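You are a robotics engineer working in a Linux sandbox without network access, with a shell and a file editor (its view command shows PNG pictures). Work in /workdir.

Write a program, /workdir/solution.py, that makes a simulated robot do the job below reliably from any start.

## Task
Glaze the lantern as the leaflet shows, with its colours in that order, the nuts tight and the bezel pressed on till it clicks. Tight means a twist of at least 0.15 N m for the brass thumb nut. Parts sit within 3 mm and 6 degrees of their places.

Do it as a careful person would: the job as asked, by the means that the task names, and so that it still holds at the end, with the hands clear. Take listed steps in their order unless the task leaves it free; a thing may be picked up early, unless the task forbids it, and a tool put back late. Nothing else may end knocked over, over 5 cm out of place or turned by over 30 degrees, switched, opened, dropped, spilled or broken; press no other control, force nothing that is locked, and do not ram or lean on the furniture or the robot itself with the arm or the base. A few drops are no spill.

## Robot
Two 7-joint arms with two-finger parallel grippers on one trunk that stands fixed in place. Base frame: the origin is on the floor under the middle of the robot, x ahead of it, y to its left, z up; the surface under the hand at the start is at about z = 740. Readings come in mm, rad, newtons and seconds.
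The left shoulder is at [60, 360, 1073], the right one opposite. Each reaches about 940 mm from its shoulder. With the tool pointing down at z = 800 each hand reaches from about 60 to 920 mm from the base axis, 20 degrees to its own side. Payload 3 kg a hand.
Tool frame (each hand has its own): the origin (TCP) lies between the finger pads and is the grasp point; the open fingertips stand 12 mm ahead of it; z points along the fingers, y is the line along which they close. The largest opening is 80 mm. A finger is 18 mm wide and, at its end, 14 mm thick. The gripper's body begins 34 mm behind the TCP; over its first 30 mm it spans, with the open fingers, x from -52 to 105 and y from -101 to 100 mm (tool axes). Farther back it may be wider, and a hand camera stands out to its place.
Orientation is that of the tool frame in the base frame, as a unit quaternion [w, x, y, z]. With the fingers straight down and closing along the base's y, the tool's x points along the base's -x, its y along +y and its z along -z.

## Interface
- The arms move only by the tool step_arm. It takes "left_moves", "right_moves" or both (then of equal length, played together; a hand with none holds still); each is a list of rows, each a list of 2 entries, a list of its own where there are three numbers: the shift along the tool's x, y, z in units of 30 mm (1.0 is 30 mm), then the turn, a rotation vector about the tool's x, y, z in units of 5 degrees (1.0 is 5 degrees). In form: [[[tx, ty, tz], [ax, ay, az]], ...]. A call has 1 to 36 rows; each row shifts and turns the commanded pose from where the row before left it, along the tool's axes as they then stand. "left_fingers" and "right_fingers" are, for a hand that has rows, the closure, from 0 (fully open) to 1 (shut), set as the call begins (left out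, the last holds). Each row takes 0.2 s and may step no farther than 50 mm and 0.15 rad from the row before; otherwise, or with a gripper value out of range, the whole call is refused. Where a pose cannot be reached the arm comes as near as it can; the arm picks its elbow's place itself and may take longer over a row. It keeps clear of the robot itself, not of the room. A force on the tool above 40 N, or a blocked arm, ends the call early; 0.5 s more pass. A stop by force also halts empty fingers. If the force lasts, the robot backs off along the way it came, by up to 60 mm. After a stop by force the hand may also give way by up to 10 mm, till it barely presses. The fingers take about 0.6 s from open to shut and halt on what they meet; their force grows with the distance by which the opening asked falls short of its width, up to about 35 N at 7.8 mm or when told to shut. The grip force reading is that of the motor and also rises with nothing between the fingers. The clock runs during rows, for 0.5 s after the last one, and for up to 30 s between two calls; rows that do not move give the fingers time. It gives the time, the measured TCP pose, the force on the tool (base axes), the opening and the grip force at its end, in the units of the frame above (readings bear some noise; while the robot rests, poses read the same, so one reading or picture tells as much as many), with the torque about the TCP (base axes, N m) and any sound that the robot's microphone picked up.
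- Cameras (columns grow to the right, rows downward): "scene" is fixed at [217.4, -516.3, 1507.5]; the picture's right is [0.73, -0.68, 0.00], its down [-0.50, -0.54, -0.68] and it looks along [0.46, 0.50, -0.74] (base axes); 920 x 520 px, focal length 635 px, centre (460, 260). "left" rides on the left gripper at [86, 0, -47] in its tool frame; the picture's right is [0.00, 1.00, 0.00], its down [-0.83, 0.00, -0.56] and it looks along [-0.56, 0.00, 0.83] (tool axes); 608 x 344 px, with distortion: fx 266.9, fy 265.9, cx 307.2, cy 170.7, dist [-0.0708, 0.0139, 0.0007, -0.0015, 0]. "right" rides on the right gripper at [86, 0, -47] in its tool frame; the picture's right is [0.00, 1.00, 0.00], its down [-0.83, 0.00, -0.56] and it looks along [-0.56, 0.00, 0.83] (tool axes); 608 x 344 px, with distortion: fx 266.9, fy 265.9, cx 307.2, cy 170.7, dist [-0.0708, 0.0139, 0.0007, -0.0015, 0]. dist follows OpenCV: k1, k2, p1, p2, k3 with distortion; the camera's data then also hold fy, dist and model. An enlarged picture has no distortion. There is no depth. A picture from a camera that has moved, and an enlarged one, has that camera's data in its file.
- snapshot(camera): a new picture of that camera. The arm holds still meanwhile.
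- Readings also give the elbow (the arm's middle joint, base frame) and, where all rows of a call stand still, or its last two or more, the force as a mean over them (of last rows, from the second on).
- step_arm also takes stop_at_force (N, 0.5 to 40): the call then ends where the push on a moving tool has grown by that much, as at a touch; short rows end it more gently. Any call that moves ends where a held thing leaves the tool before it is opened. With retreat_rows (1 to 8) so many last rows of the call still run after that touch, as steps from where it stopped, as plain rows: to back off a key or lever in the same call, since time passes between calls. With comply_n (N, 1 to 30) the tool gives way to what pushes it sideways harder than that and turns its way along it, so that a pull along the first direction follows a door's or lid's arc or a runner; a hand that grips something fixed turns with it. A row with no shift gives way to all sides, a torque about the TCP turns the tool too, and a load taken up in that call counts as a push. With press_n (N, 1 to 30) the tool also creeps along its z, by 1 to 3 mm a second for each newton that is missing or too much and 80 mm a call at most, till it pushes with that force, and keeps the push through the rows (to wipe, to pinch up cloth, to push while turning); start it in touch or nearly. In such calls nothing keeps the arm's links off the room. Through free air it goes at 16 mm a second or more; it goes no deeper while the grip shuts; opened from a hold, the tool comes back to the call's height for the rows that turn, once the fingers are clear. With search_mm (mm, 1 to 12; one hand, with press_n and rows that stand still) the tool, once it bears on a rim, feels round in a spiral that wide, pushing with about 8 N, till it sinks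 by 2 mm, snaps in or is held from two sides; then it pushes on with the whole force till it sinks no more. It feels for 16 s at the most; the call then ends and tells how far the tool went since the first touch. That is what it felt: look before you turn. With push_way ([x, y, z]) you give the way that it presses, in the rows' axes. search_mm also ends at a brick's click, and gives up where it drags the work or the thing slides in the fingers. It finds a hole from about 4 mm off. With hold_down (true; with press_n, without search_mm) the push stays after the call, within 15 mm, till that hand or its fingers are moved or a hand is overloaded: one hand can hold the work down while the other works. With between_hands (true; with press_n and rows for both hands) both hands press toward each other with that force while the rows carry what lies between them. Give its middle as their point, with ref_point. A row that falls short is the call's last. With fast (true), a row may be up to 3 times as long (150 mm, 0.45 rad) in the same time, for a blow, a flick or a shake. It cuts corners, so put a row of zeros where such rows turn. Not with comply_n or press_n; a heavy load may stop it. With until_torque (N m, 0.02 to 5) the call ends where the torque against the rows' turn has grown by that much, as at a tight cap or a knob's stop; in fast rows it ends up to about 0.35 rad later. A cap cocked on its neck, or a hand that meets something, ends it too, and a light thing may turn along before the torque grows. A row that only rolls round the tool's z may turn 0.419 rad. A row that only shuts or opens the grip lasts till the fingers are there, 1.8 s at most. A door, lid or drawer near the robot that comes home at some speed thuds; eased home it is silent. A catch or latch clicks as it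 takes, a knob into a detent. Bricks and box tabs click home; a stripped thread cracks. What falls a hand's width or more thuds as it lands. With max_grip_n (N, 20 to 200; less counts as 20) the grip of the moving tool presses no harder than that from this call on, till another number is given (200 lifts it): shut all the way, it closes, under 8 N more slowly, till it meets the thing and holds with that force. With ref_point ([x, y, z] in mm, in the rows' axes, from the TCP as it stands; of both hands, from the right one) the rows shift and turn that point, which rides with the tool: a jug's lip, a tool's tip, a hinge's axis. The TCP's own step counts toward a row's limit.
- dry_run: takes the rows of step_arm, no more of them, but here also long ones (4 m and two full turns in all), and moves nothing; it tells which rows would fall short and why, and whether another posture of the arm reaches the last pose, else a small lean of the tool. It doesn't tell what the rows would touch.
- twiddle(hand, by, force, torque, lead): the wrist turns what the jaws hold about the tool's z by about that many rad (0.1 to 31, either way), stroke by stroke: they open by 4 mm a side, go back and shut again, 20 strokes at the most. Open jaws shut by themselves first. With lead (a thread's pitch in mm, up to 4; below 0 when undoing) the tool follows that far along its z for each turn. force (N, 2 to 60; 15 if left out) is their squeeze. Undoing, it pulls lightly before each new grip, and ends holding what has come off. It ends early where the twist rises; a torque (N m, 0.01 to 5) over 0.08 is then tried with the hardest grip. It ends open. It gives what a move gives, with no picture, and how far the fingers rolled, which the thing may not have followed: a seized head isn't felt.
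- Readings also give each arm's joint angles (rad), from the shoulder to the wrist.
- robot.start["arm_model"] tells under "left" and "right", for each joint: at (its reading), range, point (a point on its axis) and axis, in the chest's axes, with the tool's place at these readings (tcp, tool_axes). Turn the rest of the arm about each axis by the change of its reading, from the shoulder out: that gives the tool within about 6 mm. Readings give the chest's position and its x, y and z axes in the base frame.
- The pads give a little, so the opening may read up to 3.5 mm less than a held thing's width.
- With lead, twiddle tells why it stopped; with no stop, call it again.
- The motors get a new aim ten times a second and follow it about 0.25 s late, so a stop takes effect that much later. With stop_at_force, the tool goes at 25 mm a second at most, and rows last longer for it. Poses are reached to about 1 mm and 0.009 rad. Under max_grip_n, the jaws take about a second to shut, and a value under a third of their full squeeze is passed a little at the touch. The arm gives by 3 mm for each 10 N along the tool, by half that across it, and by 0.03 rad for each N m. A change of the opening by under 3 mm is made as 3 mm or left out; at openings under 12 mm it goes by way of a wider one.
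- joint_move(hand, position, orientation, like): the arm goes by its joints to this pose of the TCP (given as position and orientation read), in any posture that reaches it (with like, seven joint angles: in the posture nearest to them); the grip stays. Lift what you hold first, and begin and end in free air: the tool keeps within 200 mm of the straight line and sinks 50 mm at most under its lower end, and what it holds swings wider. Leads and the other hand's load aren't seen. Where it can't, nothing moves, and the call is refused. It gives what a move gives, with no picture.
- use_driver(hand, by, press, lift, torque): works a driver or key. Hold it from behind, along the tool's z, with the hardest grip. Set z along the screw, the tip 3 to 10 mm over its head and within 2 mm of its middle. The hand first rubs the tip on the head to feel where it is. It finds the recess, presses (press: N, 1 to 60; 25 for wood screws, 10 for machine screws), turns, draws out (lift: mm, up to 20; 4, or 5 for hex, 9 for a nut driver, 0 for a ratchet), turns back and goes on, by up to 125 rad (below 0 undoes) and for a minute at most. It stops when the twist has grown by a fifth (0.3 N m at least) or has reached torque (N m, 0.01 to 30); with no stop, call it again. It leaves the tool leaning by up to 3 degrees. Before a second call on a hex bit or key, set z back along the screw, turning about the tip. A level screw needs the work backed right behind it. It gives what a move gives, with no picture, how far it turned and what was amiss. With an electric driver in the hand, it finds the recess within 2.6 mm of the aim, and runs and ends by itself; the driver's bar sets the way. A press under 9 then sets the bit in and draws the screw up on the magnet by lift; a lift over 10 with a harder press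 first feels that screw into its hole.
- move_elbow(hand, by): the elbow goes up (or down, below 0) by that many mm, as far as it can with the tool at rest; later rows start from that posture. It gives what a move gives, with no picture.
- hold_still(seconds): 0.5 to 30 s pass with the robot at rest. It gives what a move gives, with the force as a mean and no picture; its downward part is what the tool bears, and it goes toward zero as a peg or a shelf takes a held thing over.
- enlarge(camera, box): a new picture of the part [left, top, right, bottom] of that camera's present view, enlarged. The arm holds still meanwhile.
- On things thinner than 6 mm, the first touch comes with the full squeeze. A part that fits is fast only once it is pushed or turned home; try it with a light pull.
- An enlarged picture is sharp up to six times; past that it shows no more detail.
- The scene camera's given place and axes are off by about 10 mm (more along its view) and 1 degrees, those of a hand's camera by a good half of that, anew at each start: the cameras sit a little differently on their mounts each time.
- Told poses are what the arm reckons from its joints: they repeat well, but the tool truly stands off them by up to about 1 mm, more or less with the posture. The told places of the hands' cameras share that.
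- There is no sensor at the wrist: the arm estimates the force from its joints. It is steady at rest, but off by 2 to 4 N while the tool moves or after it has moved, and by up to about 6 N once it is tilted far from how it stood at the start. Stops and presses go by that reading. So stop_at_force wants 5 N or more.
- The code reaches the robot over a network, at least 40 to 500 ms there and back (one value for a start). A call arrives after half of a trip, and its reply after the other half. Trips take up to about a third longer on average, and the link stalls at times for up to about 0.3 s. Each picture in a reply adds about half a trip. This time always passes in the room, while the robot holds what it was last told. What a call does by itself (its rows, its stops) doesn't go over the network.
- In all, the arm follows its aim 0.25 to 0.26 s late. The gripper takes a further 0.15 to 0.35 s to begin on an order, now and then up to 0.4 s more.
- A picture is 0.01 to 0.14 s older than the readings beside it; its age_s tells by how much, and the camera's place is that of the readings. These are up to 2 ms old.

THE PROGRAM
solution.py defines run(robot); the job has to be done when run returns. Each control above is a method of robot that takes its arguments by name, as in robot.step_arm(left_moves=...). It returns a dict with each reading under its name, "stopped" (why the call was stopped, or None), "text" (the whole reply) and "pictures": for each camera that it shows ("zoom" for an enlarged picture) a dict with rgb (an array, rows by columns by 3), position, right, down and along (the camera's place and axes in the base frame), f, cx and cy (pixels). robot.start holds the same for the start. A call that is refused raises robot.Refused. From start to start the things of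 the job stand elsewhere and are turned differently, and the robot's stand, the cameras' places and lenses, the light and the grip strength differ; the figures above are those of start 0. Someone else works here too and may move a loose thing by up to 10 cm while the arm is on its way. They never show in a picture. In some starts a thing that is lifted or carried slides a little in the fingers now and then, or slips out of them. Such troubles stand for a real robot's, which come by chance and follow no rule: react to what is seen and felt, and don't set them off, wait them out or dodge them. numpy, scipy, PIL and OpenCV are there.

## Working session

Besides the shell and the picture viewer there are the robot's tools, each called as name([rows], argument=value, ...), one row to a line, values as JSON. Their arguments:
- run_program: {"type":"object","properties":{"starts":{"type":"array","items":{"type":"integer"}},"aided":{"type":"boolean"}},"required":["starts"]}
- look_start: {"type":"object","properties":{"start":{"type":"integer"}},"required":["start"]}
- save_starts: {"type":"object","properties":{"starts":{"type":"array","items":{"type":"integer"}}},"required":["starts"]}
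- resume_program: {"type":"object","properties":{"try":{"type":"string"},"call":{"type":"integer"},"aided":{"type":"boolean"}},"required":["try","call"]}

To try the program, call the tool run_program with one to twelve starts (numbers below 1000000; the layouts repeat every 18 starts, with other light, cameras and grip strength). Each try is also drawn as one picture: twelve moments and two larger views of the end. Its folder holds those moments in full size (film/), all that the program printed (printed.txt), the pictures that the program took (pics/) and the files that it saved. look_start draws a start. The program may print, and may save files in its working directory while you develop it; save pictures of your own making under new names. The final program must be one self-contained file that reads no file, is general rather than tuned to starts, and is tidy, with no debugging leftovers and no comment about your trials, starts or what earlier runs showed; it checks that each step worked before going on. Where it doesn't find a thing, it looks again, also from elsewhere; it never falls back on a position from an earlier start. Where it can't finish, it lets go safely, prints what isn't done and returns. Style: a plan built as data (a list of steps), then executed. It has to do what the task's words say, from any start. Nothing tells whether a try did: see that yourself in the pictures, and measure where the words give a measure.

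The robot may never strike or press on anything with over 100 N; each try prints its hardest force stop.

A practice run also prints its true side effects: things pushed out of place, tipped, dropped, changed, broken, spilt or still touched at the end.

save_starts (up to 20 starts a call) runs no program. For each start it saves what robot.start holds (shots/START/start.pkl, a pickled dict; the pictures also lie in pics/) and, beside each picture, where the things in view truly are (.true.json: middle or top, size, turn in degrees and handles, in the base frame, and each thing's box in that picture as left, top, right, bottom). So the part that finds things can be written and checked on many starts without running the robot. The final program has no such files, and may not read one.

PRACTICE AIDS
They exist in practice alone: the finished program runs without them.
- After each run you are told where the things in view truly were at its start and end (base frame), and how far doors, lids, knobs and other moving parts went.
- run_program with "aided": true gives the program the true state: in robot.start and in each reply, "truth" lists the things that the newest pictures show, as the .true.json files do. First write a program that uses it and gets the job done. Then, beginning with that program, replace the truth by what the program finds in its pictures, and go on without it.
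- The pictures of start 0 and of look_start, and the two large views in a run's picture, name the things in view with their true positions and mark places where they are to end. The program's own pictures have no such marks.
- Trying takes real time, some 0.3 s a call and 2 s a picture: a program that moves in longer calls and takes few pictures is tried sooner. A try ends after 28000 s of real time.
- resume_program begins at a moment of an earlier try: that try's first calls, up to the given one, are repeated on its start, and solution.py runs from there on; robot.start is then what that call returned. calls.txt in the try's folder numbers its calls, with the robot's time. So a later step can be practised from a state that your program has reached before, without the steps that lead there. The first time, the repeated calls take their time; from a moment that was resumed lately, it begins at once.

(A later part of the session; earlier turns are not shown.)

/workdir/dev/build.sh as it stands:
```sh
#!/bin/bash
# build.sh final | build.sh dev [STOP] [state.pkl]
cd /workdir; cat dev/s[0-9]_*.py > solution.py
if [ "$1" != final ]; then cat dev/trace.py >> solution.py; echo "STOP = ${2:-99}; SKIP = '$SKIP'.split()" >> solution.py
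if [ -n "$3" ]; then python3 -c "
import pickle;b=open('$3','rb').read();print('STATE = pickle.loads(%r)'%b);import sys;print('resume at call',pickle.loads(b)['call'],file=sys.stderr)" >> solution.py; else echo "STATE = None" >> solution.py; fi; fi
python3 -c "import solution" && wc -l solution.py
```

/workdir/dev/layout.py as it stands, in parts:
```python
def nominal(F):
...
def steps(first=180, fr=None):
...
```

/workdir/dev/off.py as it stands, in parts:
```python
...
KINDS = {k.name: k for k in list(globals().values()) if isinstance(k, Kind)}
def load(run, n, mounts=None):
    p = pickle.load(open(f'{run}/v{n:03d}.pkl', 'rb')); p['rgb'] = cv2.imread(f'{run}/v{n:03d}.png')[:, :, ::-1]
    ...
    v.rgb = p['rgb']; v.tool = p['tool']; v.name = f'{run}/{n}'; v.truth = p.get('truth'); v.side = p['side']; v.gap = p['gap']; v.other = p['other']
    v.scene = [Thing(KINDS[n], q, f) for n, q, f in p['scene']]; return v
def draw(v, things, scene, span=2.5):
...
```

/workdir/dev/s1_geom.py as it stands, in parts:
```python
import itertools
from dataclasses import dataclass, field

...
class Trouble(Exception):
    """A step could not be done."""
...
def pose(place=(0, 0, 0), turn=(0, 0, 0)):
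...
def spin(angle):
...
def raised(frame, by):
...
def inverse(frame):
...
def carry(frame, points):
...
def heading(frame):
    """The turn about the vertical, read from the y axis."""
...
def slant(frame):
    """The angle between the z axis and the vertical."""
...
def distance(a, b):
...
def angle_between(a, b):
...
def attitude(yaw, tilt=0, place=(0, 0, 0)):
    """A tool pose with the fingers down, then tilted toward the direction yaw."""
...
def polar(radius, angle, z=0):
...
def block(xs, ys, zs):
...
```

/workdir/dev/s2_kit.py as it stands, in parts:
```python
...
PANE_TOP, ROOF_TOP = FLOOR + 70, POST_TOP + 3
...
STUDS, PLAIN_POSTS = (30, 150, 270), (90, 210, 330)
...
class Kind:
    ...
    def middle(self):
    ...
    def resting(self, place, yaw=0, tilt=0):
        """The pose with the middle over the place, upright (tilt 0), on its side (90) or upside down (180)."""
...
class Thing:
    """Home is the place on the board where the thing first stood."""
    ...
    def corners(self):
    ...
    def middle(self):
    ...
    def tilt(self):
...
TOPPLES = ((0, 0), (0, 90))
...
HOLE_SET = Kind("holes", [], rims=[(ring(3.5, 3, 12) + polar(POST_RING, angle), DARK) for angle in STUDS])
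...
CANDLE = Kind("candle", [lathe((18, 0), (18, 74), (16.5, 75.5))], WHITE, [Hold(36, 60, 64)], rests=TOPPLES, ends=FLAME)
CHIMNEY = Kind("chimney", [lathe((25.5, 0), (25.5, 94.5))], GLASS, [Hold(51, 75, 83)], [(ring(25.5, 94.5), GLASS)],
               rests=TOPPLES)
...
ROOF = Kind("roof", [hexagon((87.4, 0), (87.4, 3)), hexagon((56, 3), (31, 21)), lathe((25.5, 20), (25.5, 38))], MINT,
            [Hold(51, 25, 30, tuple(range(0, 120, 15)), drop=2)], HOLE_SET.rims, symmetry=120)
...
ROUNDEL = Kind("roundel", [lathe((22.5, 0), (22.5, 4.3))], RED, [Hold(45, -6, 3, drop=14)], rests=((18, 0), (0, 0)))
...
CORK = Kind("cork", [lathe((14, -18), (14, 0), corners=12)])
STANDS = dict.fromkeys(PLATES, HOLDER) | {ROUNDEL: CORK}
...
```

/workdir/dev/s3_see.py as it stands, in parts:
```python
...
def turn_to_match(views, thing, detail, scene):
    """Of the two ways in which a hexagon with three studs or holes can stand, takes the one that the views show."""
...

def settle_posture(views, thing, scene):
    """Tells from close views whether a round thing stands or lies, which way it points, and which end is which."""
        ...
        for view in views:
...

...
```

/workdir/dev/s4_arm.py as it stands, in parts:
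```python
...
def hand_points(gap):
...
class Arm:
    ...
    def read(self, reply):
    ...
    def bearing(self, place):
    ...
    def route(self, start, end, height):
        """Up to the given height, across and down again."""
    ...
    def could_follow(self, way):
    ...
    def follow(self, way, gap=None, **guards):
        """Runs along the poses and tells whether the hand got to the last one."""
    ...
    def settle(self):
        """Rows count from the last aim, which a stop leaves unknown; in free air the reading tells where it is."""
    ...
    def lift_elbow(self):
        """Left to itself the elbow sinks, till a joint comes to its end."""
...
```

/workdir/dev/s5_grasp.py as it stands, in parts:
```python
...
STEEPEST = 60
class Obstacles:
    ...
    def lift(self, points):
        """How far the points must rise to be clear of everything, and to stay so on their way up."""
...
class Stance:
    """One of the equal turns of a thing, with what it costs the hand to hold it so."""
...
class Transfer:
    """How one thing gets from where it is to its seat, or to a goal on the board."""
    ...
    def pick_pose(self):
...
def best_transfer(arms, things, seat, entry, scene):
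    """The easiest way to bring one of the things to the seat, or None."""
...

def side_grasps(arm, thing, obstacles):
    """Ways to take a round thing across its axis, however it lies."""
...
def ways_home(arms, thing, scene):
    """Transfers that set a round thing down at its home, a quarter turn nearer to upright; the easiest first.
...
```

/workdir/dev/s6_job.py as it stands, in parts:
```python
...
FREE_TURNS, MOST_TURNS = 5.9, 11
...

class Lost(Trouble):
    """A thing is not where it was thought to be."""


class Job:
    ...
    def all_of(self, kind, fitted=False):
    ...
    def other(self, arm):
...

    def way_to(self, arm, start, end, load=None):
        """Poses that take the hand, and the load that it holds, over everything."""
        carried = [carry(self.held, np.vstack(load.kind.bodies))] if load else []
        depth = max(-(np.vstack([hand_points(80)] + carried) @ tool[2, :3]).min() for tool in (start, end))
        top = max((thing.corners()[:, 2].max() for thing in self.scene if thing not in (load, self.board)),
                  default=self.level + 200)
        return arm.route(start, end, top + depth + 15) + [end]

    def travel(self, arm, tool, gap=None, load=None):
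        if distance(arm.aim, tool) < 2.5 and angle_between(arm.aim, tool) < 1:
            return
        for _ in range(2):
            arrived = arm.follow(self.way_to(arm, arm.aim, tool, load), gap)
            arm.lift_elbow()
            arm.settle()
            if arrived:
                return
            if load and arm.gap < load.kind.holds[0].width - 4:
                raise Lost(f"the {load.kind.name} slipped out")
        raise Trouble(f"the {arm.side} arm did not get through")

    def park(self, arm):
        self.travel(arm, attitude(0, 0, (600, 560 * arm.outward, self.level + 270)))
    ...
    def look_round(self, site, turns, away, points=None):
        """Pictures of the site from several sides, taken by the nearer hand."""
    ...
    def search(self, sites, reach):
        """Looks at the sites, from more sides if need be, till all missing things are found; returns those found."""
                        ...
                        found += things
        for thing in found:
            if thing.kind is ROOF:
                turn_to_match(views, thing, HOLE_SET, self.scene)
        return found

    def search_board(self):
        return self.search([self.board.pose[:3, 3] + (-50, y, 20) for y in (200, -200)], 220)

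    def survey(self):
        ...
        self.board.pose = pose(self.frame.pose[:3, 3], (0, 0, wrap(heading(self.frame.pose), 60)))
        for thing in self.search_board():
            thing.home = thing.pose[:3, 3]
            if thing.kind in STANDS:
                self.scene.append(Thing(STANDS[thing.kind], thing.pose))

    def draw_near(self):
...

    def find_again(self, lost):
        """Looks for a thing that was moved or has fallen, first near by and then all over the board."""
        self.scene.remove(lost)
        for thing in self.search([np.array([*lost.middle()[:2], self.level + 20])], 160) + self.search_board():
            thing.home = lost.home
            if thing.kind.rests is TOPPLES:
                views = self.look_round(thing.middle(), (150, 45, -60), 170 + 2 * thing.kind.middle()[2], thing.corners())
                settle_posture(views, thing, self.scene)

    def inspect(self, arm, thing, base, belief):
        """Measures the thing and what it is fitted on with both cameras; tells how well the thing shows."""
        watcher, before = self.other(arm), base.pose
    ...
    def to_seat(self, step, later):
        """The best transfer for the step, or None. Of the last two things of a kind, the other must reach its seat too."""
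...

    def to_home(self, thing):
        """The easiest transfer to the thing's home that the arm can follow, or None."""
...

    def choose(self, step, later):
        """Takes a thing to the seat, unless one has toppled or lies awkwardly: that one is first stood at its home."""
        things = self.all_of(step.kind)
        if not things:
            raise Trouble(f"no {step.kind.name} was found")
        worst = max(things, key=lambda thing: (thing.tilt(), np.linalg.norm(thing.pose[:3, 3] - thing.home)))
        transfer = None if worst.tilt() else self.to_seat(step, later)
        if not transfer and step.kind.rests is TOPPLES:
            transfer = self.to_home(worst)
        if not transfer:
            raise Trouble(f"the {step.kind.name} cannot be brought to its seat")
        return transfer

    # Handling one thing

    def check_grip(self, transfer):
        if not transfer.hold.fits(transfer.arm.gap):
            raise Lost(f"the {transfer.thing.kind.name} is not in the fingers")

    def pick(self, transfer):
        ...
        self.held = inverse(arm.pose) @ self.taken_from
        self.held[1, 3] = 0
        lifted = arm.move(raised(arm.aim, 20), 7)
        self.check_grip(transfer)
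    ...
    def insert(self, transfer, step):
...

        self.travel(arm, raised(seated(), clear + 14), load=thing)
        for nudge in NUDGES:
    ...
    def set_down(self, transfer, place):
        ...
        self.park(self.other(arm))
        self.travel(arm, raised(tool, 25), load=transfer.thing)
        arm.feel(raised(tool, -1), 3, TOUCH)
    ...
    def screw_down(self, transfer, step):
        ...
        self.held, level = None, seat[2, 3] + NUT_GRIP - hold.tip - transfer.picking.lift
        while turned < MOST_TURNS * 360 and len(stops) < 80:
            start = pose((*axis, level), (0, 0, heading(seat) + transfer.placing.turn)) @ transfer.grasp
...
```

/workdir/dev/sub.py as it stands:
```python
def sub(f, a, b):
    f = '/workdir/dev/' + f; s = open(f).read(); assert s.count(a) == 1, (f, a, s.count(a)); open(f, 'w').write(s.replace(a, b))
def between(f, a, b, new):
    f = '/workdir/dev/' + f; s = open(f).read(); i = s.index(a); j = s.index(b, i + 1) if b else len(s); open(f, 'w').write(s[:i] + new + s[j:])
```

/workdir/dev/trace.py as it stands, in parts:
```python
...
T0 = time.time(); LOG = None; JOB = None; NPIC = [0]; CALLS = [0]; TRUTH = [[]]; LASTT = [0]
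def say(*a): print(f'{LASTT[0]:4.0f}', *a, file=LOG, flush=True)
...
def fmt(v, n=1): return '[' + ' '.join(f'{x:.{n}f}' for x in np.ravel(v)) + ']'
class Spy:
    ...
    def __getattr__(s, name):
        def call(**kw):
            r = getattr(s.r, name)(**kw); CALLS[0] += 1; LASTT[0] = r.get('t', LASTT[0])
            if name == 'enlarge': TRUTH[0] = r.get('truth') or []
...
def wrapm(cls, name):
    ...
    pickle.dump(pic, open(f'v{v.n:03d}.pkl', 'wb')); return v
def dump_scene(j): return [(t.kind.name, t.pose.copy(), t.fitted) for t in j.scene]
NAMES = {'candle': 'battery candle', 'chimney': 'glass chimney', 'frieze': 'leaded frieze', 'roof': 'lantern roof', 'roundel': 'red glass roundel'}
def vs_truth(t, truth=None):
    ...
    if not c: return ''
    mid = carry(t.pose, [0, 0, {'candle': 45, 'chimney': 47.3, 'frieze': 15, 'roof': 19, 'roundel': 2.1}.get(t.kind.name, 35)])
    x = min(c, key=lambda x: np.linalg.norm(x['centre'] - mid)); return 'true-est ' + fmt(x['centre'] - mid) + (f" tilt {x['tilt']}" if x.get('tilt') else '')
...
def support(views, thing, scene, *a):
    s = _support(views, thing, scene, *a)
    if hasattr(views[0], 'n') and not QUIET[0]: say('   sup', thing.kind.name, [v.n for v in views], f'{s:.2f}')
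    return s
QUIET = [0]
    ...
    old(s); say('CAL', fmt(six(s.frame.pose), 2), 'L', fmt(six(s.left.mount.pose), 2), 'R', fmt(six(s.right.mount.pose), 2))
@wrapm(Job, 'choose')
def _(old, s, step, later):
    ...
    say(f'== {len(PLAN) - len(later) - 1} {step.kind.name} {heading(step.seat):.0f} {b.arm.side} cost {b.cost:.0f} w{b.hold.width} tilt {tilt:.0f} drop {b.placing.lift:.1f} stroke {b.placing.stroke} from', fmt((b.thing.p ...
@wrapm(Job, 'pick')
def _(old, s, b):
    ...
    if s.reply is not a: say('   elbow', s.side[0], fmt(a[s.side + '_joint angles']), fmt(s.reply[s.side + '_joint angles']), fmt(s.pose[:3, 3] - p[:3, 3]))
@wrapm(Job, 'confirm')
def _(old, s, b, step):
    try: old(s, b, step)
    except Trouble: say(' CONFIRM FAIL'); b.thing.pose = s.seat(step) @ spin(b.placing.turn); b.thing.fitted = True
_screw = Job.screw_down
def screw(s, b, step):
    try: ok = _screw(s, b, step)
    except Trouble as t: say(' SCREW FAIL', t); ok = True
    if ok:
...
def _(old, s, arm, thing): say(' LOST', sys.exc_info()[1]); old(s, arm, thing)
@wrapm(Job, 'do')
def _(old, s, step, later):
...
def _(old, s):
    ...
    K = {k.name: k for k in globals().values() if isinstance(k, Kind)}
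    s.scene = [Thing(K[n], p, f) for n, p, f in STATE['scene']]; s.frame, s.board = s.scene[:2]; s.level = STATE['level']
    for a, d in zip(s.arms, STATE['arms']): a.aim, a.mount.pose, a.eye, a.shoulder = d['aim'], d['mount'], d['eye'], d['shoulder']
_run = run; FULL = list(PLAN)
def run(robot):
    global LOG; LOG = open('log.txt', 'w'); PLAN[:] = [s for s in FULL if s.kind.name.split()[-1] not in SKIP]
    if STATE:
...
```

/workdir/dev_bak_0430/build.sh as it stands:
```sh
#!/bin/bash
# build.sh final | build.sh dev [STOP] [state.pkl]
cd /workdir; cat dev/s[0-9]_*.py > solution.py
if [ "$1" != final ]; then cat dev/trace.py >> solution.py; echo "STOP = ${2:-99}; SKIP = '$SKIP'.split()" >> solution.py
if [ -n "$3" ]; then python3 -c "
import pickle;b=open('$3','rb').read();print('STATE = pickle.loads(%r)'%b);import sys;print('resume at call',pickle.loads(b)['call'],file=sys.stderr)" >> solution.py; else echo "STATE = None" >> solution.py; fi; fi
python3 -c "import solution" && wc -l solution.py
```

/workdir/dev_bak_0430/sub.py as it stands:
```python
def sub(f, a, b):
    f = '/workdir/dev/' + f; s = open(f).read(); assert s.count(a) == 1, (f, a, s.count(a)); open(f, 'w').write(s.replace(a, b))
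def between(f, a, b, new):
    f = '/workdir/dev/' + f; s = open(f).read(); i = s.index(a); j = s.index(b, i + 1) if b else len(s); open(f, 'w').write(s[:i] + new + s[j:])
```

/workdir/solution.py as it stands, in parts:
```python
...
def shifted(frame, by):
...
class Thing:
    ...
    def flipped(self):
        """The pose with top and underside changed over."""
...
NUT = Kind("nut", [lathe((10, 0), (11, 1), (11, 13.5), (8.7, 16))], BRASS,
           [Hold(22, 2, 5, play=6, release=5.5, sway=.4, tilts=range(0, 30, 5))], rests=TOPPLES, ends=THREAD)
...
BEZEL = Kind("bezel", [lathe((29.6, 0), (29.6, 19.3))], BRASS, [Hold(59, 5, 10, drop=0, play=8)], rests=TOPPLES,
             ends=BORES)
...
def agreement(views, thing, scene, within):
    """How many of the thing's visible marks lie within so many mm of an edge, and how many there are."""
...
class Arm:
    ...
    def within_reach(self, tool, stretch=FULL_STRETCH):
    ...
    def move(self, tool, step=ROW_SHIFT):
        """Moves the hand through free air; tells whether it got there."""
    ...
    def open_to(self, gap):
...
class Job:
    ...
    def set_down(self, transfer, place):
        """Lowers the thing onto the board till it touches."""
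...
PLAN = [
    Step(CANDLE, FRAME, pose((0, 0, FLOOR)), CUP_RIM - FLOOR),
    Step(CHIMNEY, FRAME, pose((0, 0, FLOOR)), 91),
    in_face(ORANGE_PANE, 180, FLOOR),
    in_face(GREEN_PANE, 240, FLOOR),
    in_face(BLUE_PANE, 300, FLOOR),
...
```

```bash
cd /workdir; python3 - <<'E'
exec(open('/workdir/dev/sub.py').read())
sub('s1_geom.py','dataclass, field','dataclass, field, replace')
f='s6_job.py'
between(f,'    def way_to(','    def park(','''    def way_to(self, arm, start, end, load=None):
        """Poses that take the hand, and the load that it holds, over everything."""
        carried = [carry(self.held, np.vstack(load.kind.bodies))] if load else []
        depth = max(-(np.vstack([hand_points(80)] + carried) @ tool[2, :3]).min() for tool in (start, end))
        top = max((thing.corners()[:, 2].max() for thing in self.scene if thing not in (load, self.board)),
                  default=self.level + 200)
        return arm.route(start, end, top + depth + 15) + [end]

    def travel(self, arm, tool, gap=None, carrying=None):
        if distance(arm.aim, tool) < 2.5 and angle_between(arm.aim, tool) < 1:
            return
        for _ in range(2):
            arrived = arm.follow(self.way_to(arm, arm.aim, tool, carrying and carrying.thing), gap)
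            arm.lift_elbow()
            arm.settle()
            if carrying:
                self.check_grip(carrying)
            if arrived:
                return
        raise Trouble(f"the {arm.side} arm did not get through")

''')
sub(f,'clear + 14), load=thing)','clear + 14), carrying=transfer)')
sub(f,'load=transfer.thing)','carrying=transfer)')
sub(f,'''        for thing in found:
            if thing.kind is ROOF:
                turn_to_match(views, thing, HOLE_SET, self.scene)
''','''        for thing in found:
            thing.home = thing.pose[:3, 3]
            if thing.kind is ROOF:
                turn_to_match(views, thing, HOLE_SET, self.scene)
            if thing.kind in STANDS:
                self.scene.append(Thing(STANDS[thing.kind], thing.pose))
''')
sub(f,'''        for thing in self.search_board():
            thing.home = thing.pose[:3, 3]
            if thing.kind in STANDS:
                self.scene.append(Thing(STANDS[thing.kind], thing.pose))
''','''        self.search_board()
''')
between(f,'    def find_again(','    def inspect(','''    def find_again(self, lost):
        """Looks for a thing that was moved or has fallen, first near by and then all over the board."""
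        self.scene.remove(lost)
        for thing in self.search([np.array([*lost.middle()[:2], self.level + 20])], 160) + self.search_board():
            if thing.kind is lost.kind:
                thing.home = lost.home
            if thing.kind.rests is TOPPLES:
                away = 170 + 2 * thing.kind.middle()[2]
                find_posture(self.look_round(thing.middle(), (150, 45, -60), away, thing.corners()), thing, self.scene)

''')
sub('s3_see.py','def settle_posture','def find_posture')
between(f,'    def choose(','    # Handling','''    def choose(self, step, later):
        """Takes a thing to the seat, unless one has toppled or lies awkwardly: that one is first stood at its home."""
        def astray(thing):
            return thing.tilt() + np.linalg.norm(thing.pose[:3, 3] - thing.home) / 100

        if not self.all_of(step.kind):
            self.search_board()
        if not self.all_of(step.kind):
            raise Trouble(f"no {step.kind.name} was found")
        worst = max(self.all_of(step.kind), key=astray)
        transfer = None if worst.tilt() else self.to_seat(step, later)
        if not transfer and step.kind.rests is TOPPLES and astray(worst) > .05:
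            transfer = self.to_home(worst)
        if not transfer:
            raise Trouble(f"the {step.kind.name} cannot be brought to its seat")
        return transfer

''')
sub(f,'while turned < MOST_TURNS * 360 and len(stops) < 80:','while turned < MOST_TURNS * 360:')
E
cat > dev/p4.py <<'E'
# offline: ways to stand fallen things up
import pickle, time, sys
for f in 's1_geom s2_kit s3_see s4_arm s5_grasp layout'.split(): exec(open(f'dev/{f}.py').read())
class Rob: start = pickle.load(open('shots/0/start.pkl', 'rb'))
arms = [Arm(Rob, s) for s in ('left', 'right')]
rng = np.random.default_rng(int(sys.argv[4]) if len(sys.argv) > 4 else 0)
kind = eval(sys.argv[1]); tilt = int(sys.argv[2])
def tl(t): return np.degrees(np.arctan2(-t[2, 0], -t[2, 2]))
for i in range(int(sys.argv[3])):
    F = np.array([770, -100 + rng.choice([0, -50, -100, -150, 50]), 760.]); T = nominal(F)
    T += [Thing(CORK, t.pose) for t in T if t.kind is ROUNDEL]
    for k, seat, _ in steps():
        if k is kind: break
        t = [t for t in T if t.kind is k and not t.fitted][0]; t.pose = pose(F) @ seat; t.fitted = True
    t = rng.choice([t for t in T if t.kind is kind]); t.home = t.pose[:3, 3]; ob = Obstacles([o for o in T if o is not t])
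    for _ in range(100):
        yaw = rng.uniform(0, 360); off = np.r_[rng.normal(0, 12, 2), 0] + (polar(kind.middle()[2] + 15, yaw) if kind in (CANDLE, CHIMNEY) else 0)
        t.pose = kind.resting(t.home + off, yaw, tilt)
        pts = np.vstack([kind.bodies[0] * (1, 1, s) for s in np.linspace(0, 1, 12)])
        if ob.lift(carry(raised(t.pose, 2), pts)) == 0: break
    t0 = time.time(); w = next(ways_home(arms, t, T), None)
    s = f'F{F[1]:.0f} at {(t.middle() - F)[:2].round()} yaw {yaw:.0f} t{time.time() - t0:.1f}'
    if not w: print(s, 'NONE'); continue
    a, b = w.pick_pose(), w.goal @ w.grasp
    print(s, w.arm.side[0], f'c{w.cost:.0f} pick y{heading(a):.0f} t{tl(a):.0f} l{w.picking.lift:.1f} -> y{heading(b):.0f} t{tl(b):.0f} thing {slant(w.goal):.0f} low {carry(w.goal, kind.bodies[0])[:, 2].min() - 760:.1f}')
E
python3 dev/p4.py NUT 90 14; python3 dev/p4.py NUT 180 4; python3 dev/p4.py CANDLE 90 8; python3 dev/p4.py CHIMNEY 90 8;  python3 dev/p4.py BEZEL 90 4; python3 dev/p4.py BEZEL 180 4
```

```text
F-50 at [-142.    1.] yaw 97 t0.1 NONE
F-100 at [-134.   66.] yaw 329 t0.1 NONE
F-250 at [-157.    0.] yaw 337 t0.2 NONE
F-150 at [-165.   46.] yaw 12 t0.2 NONE
F-100 at [-145.   68.] yaw 195 t0.1 NONE
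F-200 at [-158.  -51.] yaw 45 t0.1 NONE
F-150 at [-159.  -11.] yaw 138 t0.2 l c26 pick y-42 t10 l0.0 -> y-150 t-50 thing 30 low 0.6
F-150 at [-162.   52.] yaw 234 t0.1 r c26 pick y54 t20 l0.7 -> y90 t-50 thing 20 low 1.3
F-50 at [-147.  -51.] yaw 260 t0.1 r c29 pick y80 t20 l0.7 -> y-150 t-50 thing 20 low 1.3
F-200 at [-141.   18.] yaw 320 t0.2 NONE
F-250 at [-134.    9.] yaw 116 t0.2 r c29 pick y116 t-40 l2.2 -> y60 t30 thing 20 low 0.0
F-250 at [-133.   24.] yaw 320 t0.1 NONE
F-100 at [-146.  -69.] yaw 300 t0.1 NONE
F-250 at [-165.   60.] yaw 21 t0.1 NONE
F-50 at [-142.    1.] yaw 97 t1.1 NONE
F-100 at [-134.   66.] yaw 329 t1.0 NONE
F-250 at [-157.    0.] yaw 337 t0.7 NONE
F-150 at [-165.   46.] yaw 12 t1.0 NONE
F-50 at [-19. 354.] yaw 97 t0.0 l c24 pick y-83 t30 l0.0 -> y-120 t-60 thing 0 low 1.8
F-250 at [  5. 267.] yaw 293 t0.0 NONE
F-50 at [  5. 298.] yaw 1 t0.0 NONE
F-250 at [-41. 259.] yaw 233 t0.1 NONE
F-200 at [-68. 359.] yaw 129 t0.0 NONE
F-50 at [ 41. 331.] yaw 30 t0.0 NONE
F-150 at [ 26. 248.] yaw 316 t0.0 NONE
F-150 at [ 16. 351.] yaw 54 t0.0 l c32 pick y54 t-20 l0.0 -> y-60 t60 thing 10 low 2.7
F-50 at [ 72. 343.] yaw 97 t0.0 l c24 pick y-83 t30 l0.0 -> y-120 t-60 thing 0 low 0.0
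F-250 at [118. 284.] yaw 12 t0.0 NONE
F-100 at [ 17. 276.] yaw 195 t0.0 NONE
F-50 at [150. 283.] yaw 10 t0.0 NONE
F-200 at [128. 275.] yaw 353 t0.0 NONE
F-250 at [  8. 295.] yaw 175 t0.1 l c29 pick y-5 t20 l1.9 -> y-150 t-60 thing 10 low 0.0
F-200 at [ 34. 269.] yaw 206 t0.1 l c24 pick y-154 t-30 l0.0 -> y-60 t60 thing 0 low 0.0
F-150 at [ 43. 329.] yaw 122 t0.0 l c24 pick y-58 t30 l0.0 -> y-150 t-60 thing 0 low 0.0
F-50 at [ 80. 176.] yaw 97 t0.0 NONE
F-250 at [ 76. 191.] yaw 293 t0.0 NONE
F-50 at [ 57. 168.] yaw 196 t0.1 NONE
F-250 at [ 44. 172.] yaw 1 t0.1 NONE
F-50 at [ 80. 176.] yaw 97 t0.2 NONE
F-250 at [ 76. 191.] yaw 293 t0.2 NONE
F-50 at [ 57. 168.] yaw 196 t0.3 NONE
F-250 at [ 44. 172.] yaw 1 t0.3 NONE
```

```bash
cd /workdir; python3 - <<'E'
exec(open('/workdir/dev/sub.py').read())
between('s5_grasp.py','def side_grasps(',None,'''def any_grasps(arm, thing, obstacles):
    """Ways to take a round thing however it lies: across its axis or, if it is short and on its side, by its ends."""
    across, middle, lying = thing.kind.holds[0], thing.kind.middle(), thing.tilt() == 90
    grips = [(across, (0, 0, across.tip + 7), turn, side) for turn in range(0, 360, 360 if lying else 30)
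             for side in (0, 180)]
    if lying and 2 * middle[2] < across.width:
        grips += [(replace(across, width=2 * middle[2]), middle, 0, side) for side in (90, 270)]
    for (hold, point, turn, side), tilt in itertools.product(grips, range(-STEEPEST, STEEPEST + 1, 10)):
        start = thing.pose @ spin(turn)
        tool = attitude(heading(start) + side, tilt, carry(start, point)) @ pose((0, 0, -5))
        strain = max(arm.strain(tool), arm.strain(raised(tool, 100)))
        lift = obstacles.lift(carry(tool, hand_points(hold.width + 2 * hold.play))) if strain < np.inf else np.inf
        if lift < 4:
            cost = strain + .25 * abs(tilt) + 2 * lift
            yield Transfer(cost, arm, thing, hold, inverse(start) @ raised(tool, lift), Stance(cost, turn, lift))


def ways_to(arms, thing, goals, obstacles):
    """Transfers that set a round thing down at one of the goals, each a cost and a pose; the easiest first."""
    ways = []
    for arm in arms:
        for way, (cost, goal) in itertools.product(any_grasps(arm, thing, obstacles), goals):
            tool = goal @ way.grasp
            if 180 - slant(tool) < STEEPEST + 1 and abs(tool[2, 1]) < .1:
                cost += way.cost + max(arm.strain(tool), arm.strain(raised(tool, 100))) + .25 * (180 - slant(tool))
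                ways += [replace(way, cost=cost, goal=goal)] if cost < np.inf else []
    for way in sorted(ways, key=lambda each: each.cost):
        hand = carry(way.goal @ way.grasp, hand_points(way.hold.width + way.hold.release))
        lift = obstacles.lift(np.vstack([hand, carry(raised(way.goal, 2), thing.kind.bodies[0])]))
        if lift < 4:
            yield replace(way, goal=raised(way.goal, lift))


def ways_home(arms, thing, obstacles):
    """Transfers that set a round thing down at its home, a quarter turn nearer to upright.

    The thing may be let go while it still leans, as long as it is well short of tipping back.
    """
    tilt = max(thing.tilt() - 90, 0)
    width, _, height = np.ptp(thing.kind.bodies[0], axis=0)
    tipping = np.degrees(np.arctan2(height, width) if tilt else np.arctan2(width, height))
    leans = range(0, int(.6 * tipping), 10) if thing.tilt() else [0]
    goals = [(.3 * lean, thing.kind.resting(thing.home, yaw, tilt + lean)) for lean in leans for yaw in range(0, 360, 30)]
    return ways_to(arms, thing, goals, obstacles)


def ways_aside(arms, thing, spots, obstacles):
    """Transfers that lay a toppled thing at one of the spots in such a way that there is room to stand it up."""
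    goals = []
    for spot, yaw in itertools.product(spots, range(0, 360, 60)):
        goal = thing.kind.resting(spot, yaw, 90)
        onward = next(ways_home(arms, replace(thing, pose=goal), obstacles), None)
        goals += [(onward.cost, goal)] if onward else []
    return ways_to(arms, thing, goals, obstacles)
''')
f='s6_job.py'
between(f,'    def to_home(','    def choose(','''    def toward_home(self, thing):
        """The easiest transfer that the arm can follow and that helps to stand the thing at its home, or None."""
        def ways():
            obstacles = Obstacles([other for other in self.scene if other is not thing])
            yield from itertools.islice(ways_home(self.arms, thing, obstacles), 20)
            if thing.tilt() == 90:
                yield from itertools.islice(ways_aside(self.arms, thing, carry(self.board.pose, SPOTS), obstacles), 20)

        for transfer in ways():
            arm, first, last = transfer.arm, transfer.pick_pose(), transfer.goal @ transfer.grasp
            if arm.could_follow(self.way_to(arm, arm.aim, first) + self.way_to(arm, first, last)):
                return transfer
        return None

''')
sub(f,'self.to_home(worst)','self.toward_home(worst)')
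sub(f,'        self.held[1, 3] = 0\n','        self.held[1, 3] -= carry(self.held, thing.kind.middle())[1]\n')
sub(f,'''

class Lost(''','''
# Spots on the board, in its axes, where a toppled thing may be laid aside.
SPOTS = block((-25, 25), (-290, -220, 220, 290), (0,))


class Lost(''')
s=open('/workdir/dev/p4.py').read()
s=s.replace("w = next(ways_home(arms, t, T), None)","w = next(ways_home(arms, t, ob), None) or tilt == 90 and next(ways_aside(arms, t, F + block((-25, 25), (-290, -220, 220, 290), (0,)), ob), None)").replace("print(s, w.arm.side[0], f'c","print(s, w.arm.side[0], f'w{w.hold.width:.0f} to {(w.goal[:2,3]-F[:2]).round()} y{heading(w.goal):.0f} c")
open('/workdir/dev/p4.py','w').write(s)
E
python3 dev/p4.py NUT 90 16; python3 dev/p4.py NUT 180 4; python3 dev/p4.py CANDLE 90 8; python3 dev/p4.py CHIMNEY 90 8;  python3 dev/p4.py BEZEL 90 4; python3 dev/p4.py BEZEL 180 4
```

```text
F-50 at [-142.    1.] yaw 97 t4.6 r w16 to [  33. -290.] y180 c27 pick y7 t0 l0.0 -> y90 t0 thing 90 low 0.0
F-100 at [-134.   66.] yaw 329 t5.0 NONE
F-250 at [-157.    0.] yaw 337 t5.1 r w22 to [  29. -297.] y120 c29 pick y-23 t0 l0.0 -> y120 t0 thing 90 low 0.0
F-150 at [-165.   46.] yaw 12 t4.5 r w22 to [  21. -283.] y-60 c28 pick y12 t0 l0.0 -> y-60 t0 thing 90 low 0.0
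F-100 at [-145.   68.] yaw 195 t4.3 r w16 to [ -17. -290.] y180 c31 pick y105 t-10 l0.0 -> y90 t-10 thing 90 low 0.0
F-200 at [-158.  -51.] yaw 45 t7.1 r w22 to [ -29. -227.] y60 c28 pick y45 t0 l0.0 -> y60 t0 thing 90 low 0.0
F-150 at [-159.  -11.] yaw 138 t0.2 l w22 to [-153.   -2.] y30 c26 pick y-42 t10 l0.0 -> y-150 t-50 thing 30 low 0.6
F-150 at [-162.   52.] yaw 234 t0.2 r w22 to [-150.   58.] y-90 c26 pick y54 t20 l0.7 -> y90 t-50 thing 20 low 1.3
F-50 at [-147.  -51.] yaw 260 t0.2 r w22 to [-152.  -56.] y30 c29 pick y80 t20 l0.7 -> y-150 t-50 thing 20 low 1.3
F-200 at [-141.   18.] yaw 320 t4.4 r w22 to [  21. -283.] y-60 c29 pick y-40 t0 l0.0 -> y-60 t0 thing 90 low 0.0
F-250 at [-134.    9.] yaw 116 t0.2 r w22 to [-151.   -2.] y60 c29 pick y116 t-40 l2.2 -> y60 t30 thing 20 low 0.0
F-250 at [-133.   24.] yaw 320 t4.4 r w22 to [-29. 283.] y60 c33 pick y-40 t10 l0.0 -> y60 t10 thing 90 low 0.0
F-100 at [-146.  -69.] yaw 300 t6.3 l w16 to [ 33. 290.] y180 c28 pick y30 t0 l0.0 -> y-90 t0 thing 90 low 0.0
F-250 at [-165.   60.] yaw 21 t4.1 r w16 to [ -29. -283.] y-60 c27 pick y111 t0 l0.0 -> y30 t0 thing 90 low 0.0
F-50 at [-164.   -8.] yaw 287 t3.9 r w16 to [  29. -213.] y-120 c27 pick y17 t0 l0.0 -> y-30 t0 thing 90 low 0.0
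F-200 at [-129.   -6.] yaw 71 t4.3 r w16 to [  33. -290.] y180 c32 pick y-19 t10 l0.0 -> y90 t10 thing 90 low 0.0
F-50 at [-142.    1.] yaw 97 t1.1 NONE
F-100 at [-134.   66.] yaw 329 t1.1 NONE
F-250 at [-157.    0.] yaw 337 t0.7 NONE
F-150 at [-165.   46.] yaw 12 t1.2 NONE
F-50 at [-19. 354.] yaw 97 t0.0 l w36 to [-20. 300.] y60 c24 pick y-83 t30 l0.0 -> y-120 t-60 thing 0 low 1.8
F-250 at [  5. 267.] yaw 293 t1.5 NONE
F-50 at [  5. 298.] yaw 1 t1.5 NONE
F-250 at [-41. 259.] yaw 233 t1.6 NONE
F-200 at [-68. 359.] yaw 129 t1.6 NONE
F-50 at [ 41. 331.] yaw 30 t1.4 NONE
F-150 at [ 26. 248.] yaw 316 t1.5 NONE
F-150 at [ 16. 351.] yaw 54 t0.0 l w36 to [-23. 306.] y-60 c32 pick y54 t-20 l0.0 -> y-60 t60 thing 10 low 2.7
F-50 at [ 72. 343.] yaw 97 t0.0 l w51 to [ 72. 280.] y60 c24 pick y-83 t30 l0.0 -> y-120 t-60 thing 0 low 0.0
F-250 at [118. 284.] yaw 12 t0.9 NONE
F-100 at [ 17. 276.] yaw 195 t1.2 NONE
F-50 at [150. 283.] yaw 10 t1.4 NONE
F-200 at [128. 275.] yaw 353 t1.4 NONE
F-250 at [  8. 295.] yaw 175 t0.0 l w51 to [ 65. 276.] y30 c29 pick y-5 t20 l1.9 -> y-150 t-60 thing 10 low 0.0
F-200 at [ 34. 269.] yaw 206 t0.0 l w51 to [ 72. 280.] y-60 c24 pick y-154 t-30 l0.0 -> y-60 t60 thing 0 low 0.0
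F-150 at [ 43. 329.] yaw 122 t0.0 l w51 to [ 72. 280.] y30 c24 pick y-58 t30 l0.0 -> y-150 t-60 thing 0 low 0.0
F-50 at [ 80. 176.] yaw 97 t5.1 l w19 to [-35. 290.] y-0 c40 pick y7 t10 l0.0 -> y-90 t10 thing 90 low 0.0
F-250 at [ 76. 191.] yaw 293 t5.7 r w19 to [ -30. -212.] y-60 c38 pick y23 t20 l0.0 -> y30 t20 thing 90 low 0.0
F-50 at [ 57. 168.] yaw 196 t4.2 l w19 to [-20. 298.] y-120 c34 pick y-74 t10 l0.0 -> y-30 t10 thing 90 low 0.0
F-250 at [ 44. 172.] yaw 1 t4.9 NONE
F-50 at [ 80. 176.] yaw 97 t0.2 NONE
F-250 at [ 76. 191.] yaw 293 t0.1 NONE
F-50 at [ 57. 168.] yaw 196 t0.2 NONE
F-250 at [ 44. 172.] yaw 1 t0.2 NONE
```

```bash
cd /workdir; python3 - <<'E'
exec(open('/workdir/dev/sub.py').read())
between('s5_grasp.py','    grips = [(across','    for (hold, point','''    height = across.tip + 7 if thing.tilt() < 180 else 2 * middle[2] - across.tip - 7
    grips = [(across, (0, 0, height), turn, side) for turn in range(0, 360, 360 if lying else 30) for side in (0, 180)]
    if lying and 2 * middle[2] < across.width:
        grips += [(replace(across, width=2 * middle[2]), middle, 0, side) for side in (90, 270)]
''')
sub('s5_grasp.py','''    for (hold, point, turn, side), tilt in itertools.product(grips, range(-STEEPEST, STEEPEST + 1, 10)):
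        start = thing.pose @ spin(turn)
        tool = attitude(heading(start) + side, tilt, carry(start, point)) @ pose((0, 0, -5))
''','''    leans = [(0, tilt) for tilt in range(-STEEPEST, STEEPEST + 1, 10)] + [(-12, 0), (12, 0), (-12, 10), (12, 10)]
    for (hold, point, turn, side), (askew, tilt) in itertools.product(grips, leans):
        start = thing.pose @ spin(turn)
        tool = attitude(heading(start) + side + askew, tilt, carry(start, point)) @ pose((0, 0, -5))
''')
sub('s5_grasp.py','cost = strain + .25 * abs(tilt) + 2 * lift','cost = strain + .25 * abs(tilt) + abs(askew) + 2 * lift')
f='trace.py'
sub(f,"[(t.kind.name, t.pose.copy(), t.fitted) for t in j.scene]","[(t.kind.name, t.pose.copy(), t.fitted, t.home) for t in j.scene]")
sub(f,"[Thing(K[n], p, f) for n, p, f in STATE['scene']]","[Thing(K[n], *rest) for n, *rest in STATE['scene']]")
sub('off.py',"[Thing(KINDS[n], q, f) for n, q, f in p['scene']]","[Thing(KINDS[n], *rest) for n, *rest in p['scene']]")
sub(f,"mid = carry(t.pose, [0, 0, {'candle': 45, 'chimney': 47.3, 'frieze': 15, 'roof': 19, 'roundel': 2.1}.get(t.kind.name, 35)])","mid = carry(t.pose, [0, 0, {'candle': 45, 'chimney': 47.3, 'frieze': 15, 'roof': 19, 'roundel': 2.1}.get(t.kind.name, t.kind.middle()[2])])")
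between(f,"@wrapm(Job, 'choose')","@wrapm(Job, 'pick')",'''def tl(t): return np.degrees(np.arctan2(-t[2, 0], -t[2, 2]))
@wrapm(Job, 'choose')
def _(old, s, step, later):
    b = old(s, step, later)
    if b.goal is not None: say(f'== {len(PLAN) - len(later) - 1} turn {step.kind.name} {b.arm.side} cost {b.cost:.0f} w{b.hold.width:.0f} tilt {b.thing.tilt()} -> {slant(b.goal):.0f} hand y{heading(b.pick_pose()):.0f} t{tl(b.pick_pose()):.0f} -> y{heading(b.goal @ b.grasp):.0f} t{tl(b.goal @ b.grasp):.0f} to', fmt((b.goal - s.frame.pose)[:2, 3], 0), f'call {CALLS[0]}'); return b
    say(f'== {len(PLAN) - len(later) - 1} {step.kind.name} {heading(step.seat):.0f} {b.arm.side} cost {b.cost:.0f} w{b.hold.width} tilt {tl(b.grasp):.0f} drop {b.placing.lift:.1f} stroke {b.placing.stroke} from', fmt((b.thing.pose - s.frame.pose)[:2, 3], 0), f'call {CALLS[0]} wall {time.time() - T0:.0f}'); return b
@wrapm(Arm, 'could_follow')
def _(old, s, way):
    ok = old(s, way); say('   dry', s.side[0], ok, '' if ok else LASTTEXT[0][:200].replace('\\n', ' ')); return ok
_fp = find_posture
def find_posture(views, thing, scene):
    QUIET[0] = 1; TRIES.clear(); _fp(views, thing, scene); QUIET[0] = 0; others = [o for o in scene if o is not thing]
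    ev = [agreement(views, Thing(thing.kind.ends, w), others + [Thing(thing.kind, w)], 1) for w in (thing.pose, thing.flipped())] if thing.kind.ends else []
    say(' POSTURE', thing.kind.name, [v.n for v in views], 'tilt', thing.tilt(), f'yaw {heading(thing.pose):.0f} at', fmt(thing.middle() - JOB.frame.pose[:3, 3]), fmt(TRIES, 2), 'ends', fmt(ev, 0), vs_truth(thing))
TRIES = []; LASTTEXT = ['']
''')
sub(f,"    if hasattr(views[0], 'n') and not QUIET[0]:","    TRIES.append(s)\n    if hasattr(views[0], 'n') and not QUIET[0]:")
sub(f,"LASTT[0] = r.get('t', LASTT[0])","LASTT[0] = r.get('t', LASTT[0]); LASTTEXT[0] = r['text']")
between(f,"@wrapm(Job, 'confirm')","@wrapm(Job, 'do')",'''@wrapm(Job, 'confirm')
def _(old, s, b, step):
    ok = old(s, b, step)
    if not ok: say(' CONFIRM FAIL')
    return ok
@wrapm(Job, 'find_again')
def _(old, s, thing): say(' LOST' if sys.exc_info()[1] else ' LOOK', sys.exc_info()[1] or ''); old(s, thing)
''')
sub(f,"LOG = open('log.txt', 'w');","LOG = open('log.txt', 'w'); EXTRA(robot);")
sub(f,"_run = run;","def EXTRA(robot): pass\n_run = run;")
sub('build.sh','''if [ -n "$3" ]''','''[ -n "$EXTRA" ] && cat $EXTRA >> solution.py
if [ -n "$3" ]''')
E
cat > dev/x1.py <<'E'
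# exercise: drop things on purpose, then let the program recover
def EXTRA(robot):
    global RNG; RNG = np.random.default_rng(int(robot.start['pictures']['left']['rgb'].sum()) % 100000)
DROPPED = set()
_insert = Job.insert
def insert(s, b, step):
    k = b.thing.kind; key = (k, tuple(step.seat[:2, 3].round()))
    if k in (NUT, ROUNDEL, BEZEL) and key not in DROPPED:
        DROPPED.add(key); arm = b.arm; c = pose(carry(arm.pose @ s.held, k.middle()))
        if k is NUT:
            tool = raised(c @ spin(heading(arm.aim) + RNG.uniform(-25, 25)) @ pose(turn=(0, tl(b.grasp) + 50, 0)) @ spin(-heading(arm.aim)) @ inverse(c) @ arm.aim, 15)
            arm.move(raised(arm.aim, 15)); arm.move(arm.within_reach(tool)); arm.open_to(40)
            say(' DROP', k.name); raise Lost('dropped')
        arm.move(shifted(arm.aim, polar(RNG.uniform(0, 25) * (k is ROUNDEL), RNG.uniform(0, 360), RNG.uniform(5, 50)))); arm.open_to(75)
        say(' DROP', k.name); raise Lost('dropped')
    if k is NUT:   # no screwing: set it back and count it as done
        s.set_down(b, s.taken_from); DONE.append(b.thing); return
    _insert(s, b, step)
Job.insert = insert; DONE = []
_confirm = Job.confirm
def confirm(s, b, step):
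    if b.thing in DONE: b.thing.fitted = True; s.scene.remove(b.thing); s.scene.append(b.thing); PARKED.append((b.thing, b.thing.pose)); return True
    ok = _confirm(s, b, step); return ok
Job.confirm = confirm; PARKED = []
E
python3 dev/p4.py NUT 90 12 1; python3 dev/p4.py NUT 180 4;python3 dev/p4.py BEZEL 180 4
```

```text
F-200 at [-146.  -16.] yaw 342 t3.6 NONE
F-150 at [-156.  -48.] yaw 152 t0.3 r w22 to [-152.  -58.] y60 c29 pick y152 t-30 l1.6 -> y60 t30 thing 30 low 0.0
F-250 at [-150.    7.] yaw 10 t3.6 r w22 to [  29. -297.] y120 c28 pick y10 t0 l0.0 -> y120 t0 thing 90 low 0.0
F-50 at [-156.  -48.] yaw 284 t4.7 l w16 to [ 33. 290.] y180 c28 pick y14 t0 l0.0 -> y-90 t0 thing 90 low 0.0
F-50 at [-159.  -58.] yaw 145 t5.2 l w16 to [ 33. 290.] y180 c27 pick y-125 t0 l0.0 -> y-90 t0 thing 90 low 0.0
F-100 at [-134.   67.] yaw 101 t3.6 r w16 to [ -17. -290.] y180 c27 pick y11 t0 l0.0 -> y90 t0 thing 90 low 0.0
F-250 at [-152.   50.] yaw 261 t3.4 r w16 to [ -29. -283.] y-60 c27 pick y-9 t0 l0.0 -> y30 t0 thing 90 low 0.0
F-250 at [-151.  -30.] yaw 349 t5.7 NONE
F-200 at [-125.    8.] yaw 280 t3.6 r w16 to [  21. -283.] y-60 c32 pick y10 t10 l0.0 -> y30 t10 thing 90 low 0.0
F-200 at [-170.  -53.] yaw 190 t6.0 r w16 to [ -17. -290.] y180 c65 pick y-80 t-50 l2.4 -> y-90 t-50 thing 90 low 0.0
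F-200 at [-158.   -1.] yaw 307 t4.3 r w16 to [  21. -283.] y-60 c27 pick y37 t0 l0.0 -> y30 t0 thing 90 low 0.0
F-150 at [-149.   55.] yaw 183 t4.3 r w16 to [ -17. -290.] y180 c44 pick y93 t-30 l1.6 -> y90 t-30 thing 90 low 0.0
F-50 at [-142.    1.] yaw 97 t1.4 l w22 to [-154.   -7.] y60 c30 pick y-53 t20 l2.7 -> y-120 t-50 thing 110 low 0.0
F-100 at [-134.   66.] yaw 329 t1.2 r w22 to [-150.   63.] y-90 c30 pick y-1 t20 l2.7 -> y90 t-50 thing 110 low 0.0
F-250 at [-157.    0.] yaw 337 t0.8 r w22 to [-154.    7.] y-60 c30 pick y37 t20 l2.7 -> y120 t-50 thing 110 low 0.0
F-150 at [-165.   46.] yaw 12 t1.2 r w22 to [-150.   63.] y-90 c30 pick y42 t20 l2.7 -> y90 t-50 thing 110 low 0.0
F-50 at [ 80. 176.] yaw 97 t0.3 l w59 to [ 67. 183.] y-60 c30 pick y157 t-50 l1.4 -> y-60 t40 thing 90 low 2.8
F-250 at [ 76. 191.] yaw 293 t0.2 r w59 to [ 64. 180.] y-30 c35 pick y143 t-50 l1.4 -> y-30 t40 thing 90 low 2.8
F-50 at [ 57. 168.] yaw 196 t0.4 NONE
F-250 at [ 44. 172.] yaw 1 t0.4 NONE
```

```bash
cd /workdir; python3 - <<'E'
exec(open('/workdir/dev/sub.py').read())
f='s6_job.py'
between(f,'    def to_seat(','        if len(things) != 2','''    def to_seat(self, things, step, later):
        """The best transfer of one of the things for the step, or None. Of the last two, both must reach a seat."""
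        def best(for_step, among, without=None):
            scene = [thing for thing in self.scene if thing is not without]
            return best_transfer(self.arms, among, self.seat(for_step), for_step.entry, scene)

''')
between(f,'    def choose(','    # Handling','''    def choose(self, step, later):
        """A transfer to the seat or, where things have toppled or lie awkwardly, one that helps to stand one at home."""
        if not self.all_of(step.kind):
            self.search_board()
        things = self.all_of(step.kind)
        upright = [thing for thing in things if not thing.tilt()]
        transfer = upright and self.to_seat(upright, step, later)
        for thing in things:
            astray = thing.tilt() or np.linalg.norm(thing.pose[:3, 3] - thing.home) > 5
            if not transfer and astray and thing.kind.rests is TOPPLES:
                transfer = self.toward_home(thing)
        if not transfer:
            raise Trouble(f"no {step.kind.name} was found that can be brought to its seat")
        return transfer

''')
E
cat > dev/p5.py <<'E'
import pickle, time, sys
for f in 's1_geom s2_kit s3_see s4_arm s5_grasp layout'.split(): exec(open(f'dev/{f}.py').read())
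class Rob: start = pickle.load(open('shots/0/start.pkl', 'rb'))
arms = [Arm(Rob, s) for s in ('left', 'right')]
for off in [(0,0),(0,-50),(0,-100),(0,-150),(0,50),(16,31)]:
    F = np.array([770 + off[0], -100 + off[1], 760.]); T = nominal(F if off[0] == 0 else np.array([820, -50, 760.])); T[0].pose = pose(F)
    for k, seat, _ in steps():
        if k is NUT: break
        t = [t for t in T if t.kind is k and not t.fitted][0]; t.pose = pose(F) @ seat; t.fitted = True
    nuts = [t for t in T if t.kind is NUT]; out = ''
    for a in STUDS:
        for n in nuts:
            b = best_transfer(arms, [n], pose(F + polar(70, a, ROOF_TOP)), 7.5, [t for t in T if t.kind is not NUT or t is n])
            out += f' {b.arm.side[0]}{b.cost:.0f}' if b else ' NONE'
        out += ' |'
    print(off, out)
E
python3 dev/p5.py
cat > dev/x1.py <<'E'
# exercise: drop things on purpose, then let the program recover
def EXTRA(robot):
    global RNG; RNG = np.random.default_rng(int(robot.start['pictures']['left']['rgb'].sum()) % 100000)
    PLAN[:] = [s for i, s in enumerate(PLAN) if s.kind is not NUT or PLAN[i - 1].kind is not NUT]
DROPS = {NUT: 3, ROUNDEL: 1, BEZEL: 1, CANDLE: 1}; FLIPS = [1]
_insert = Job.insert
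def insert(s, b, step):
    k = b.thing.kind; arm = b.arm
    if DROPS.get(k):
        DROPS[k] -= 1
        if k is NUT:
            b.thing.home = carry(s.board.pose, (-10, -240, 0)); s.park(s.other(arm))
            for o in s.all_of(NUT):
                if o is not b.thing: o.fitted = True
            yaw = arm.bearing(b.thing.home) + 180 - 70 * arm.outward
            goal = NUT.resting(b.thing.home + (0, 0, RNG.uniform(12, 40)), yaw, 0); c = pose(carry(goal, NUT.middle()))
            tool = attitude(yaw, tl(b.grasp) - 55, c[:3, 3] + (0, 0, 6))
            s.travel(arm, tool, carrying=b); b.thing.pose = goal; arm.open_to(40)
        elif k is CANDLE:
            arm.move(raised(arm.aim, 10)); c = pose(carry(arm.pose @ s.held, (0, 0, 0)))
            arm.move(shifted(c @ pose(turn=(-32, 0, 0)) @ inverse(c) @ arm.aim, (0, -20, -15))); arm.open_to(75)
        else:
            arm.move(shifted(arm.aim, polar(RNG.uniform(0, 25) * (k is ROUNDEL), RNG.uniform(0, 360), RNG.uniform(5, 50)))); arm.open_to(75)
        say(' DROP', k.name); raise Lost('dropped')
    if k is NUT: s.set_down(b, s.taken_from); return
    _insert(s, b, step)
Job.insert = insert
_confirm = Job.confirm
def confirm(s, b, step):
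    if b.thing.kind is NUT: return True
    return _confirm(s, b, step)
Job.confirm = confirm
_fa = Job.find_again
def find_again(s, thing):
    _fa(s, thing)
    for t in s.all_of(NUT):
        if t.tilt() == 90 and FLIPS[0] and DROPS[NUT] < 2: FLIPS[0] = 0; t.pose = t.flipped(); say(' FLIPPED')
Job.find_again = find_again
ATTEMPTS = 14
E
SKIP="pane frieze" EXTRA=dev/x1.py dev/build.sh dev
```

```text
(0, 0)  r32 r32 r33 | l24 l24 l24 | r23 r24 r24 |
(0, -50)  r30 r30 r31 | r25 r26 r26 | r23 r24 r24 |
(0, -100)  r28 r28 r29 | r26 r26 r26 | r24 r24 r24 |
(0, -150)  r26 r26 r26 | r26 r26 r26 | r24 r24 r24 |
(0, 50)  r41 r41 r42 | l24 l24 l24 | r23 r24 r24 |
(16, 31)  r46 r47 r47 | l31 l29 l26 | r31 r32 r27 |
1586 solution.py
```

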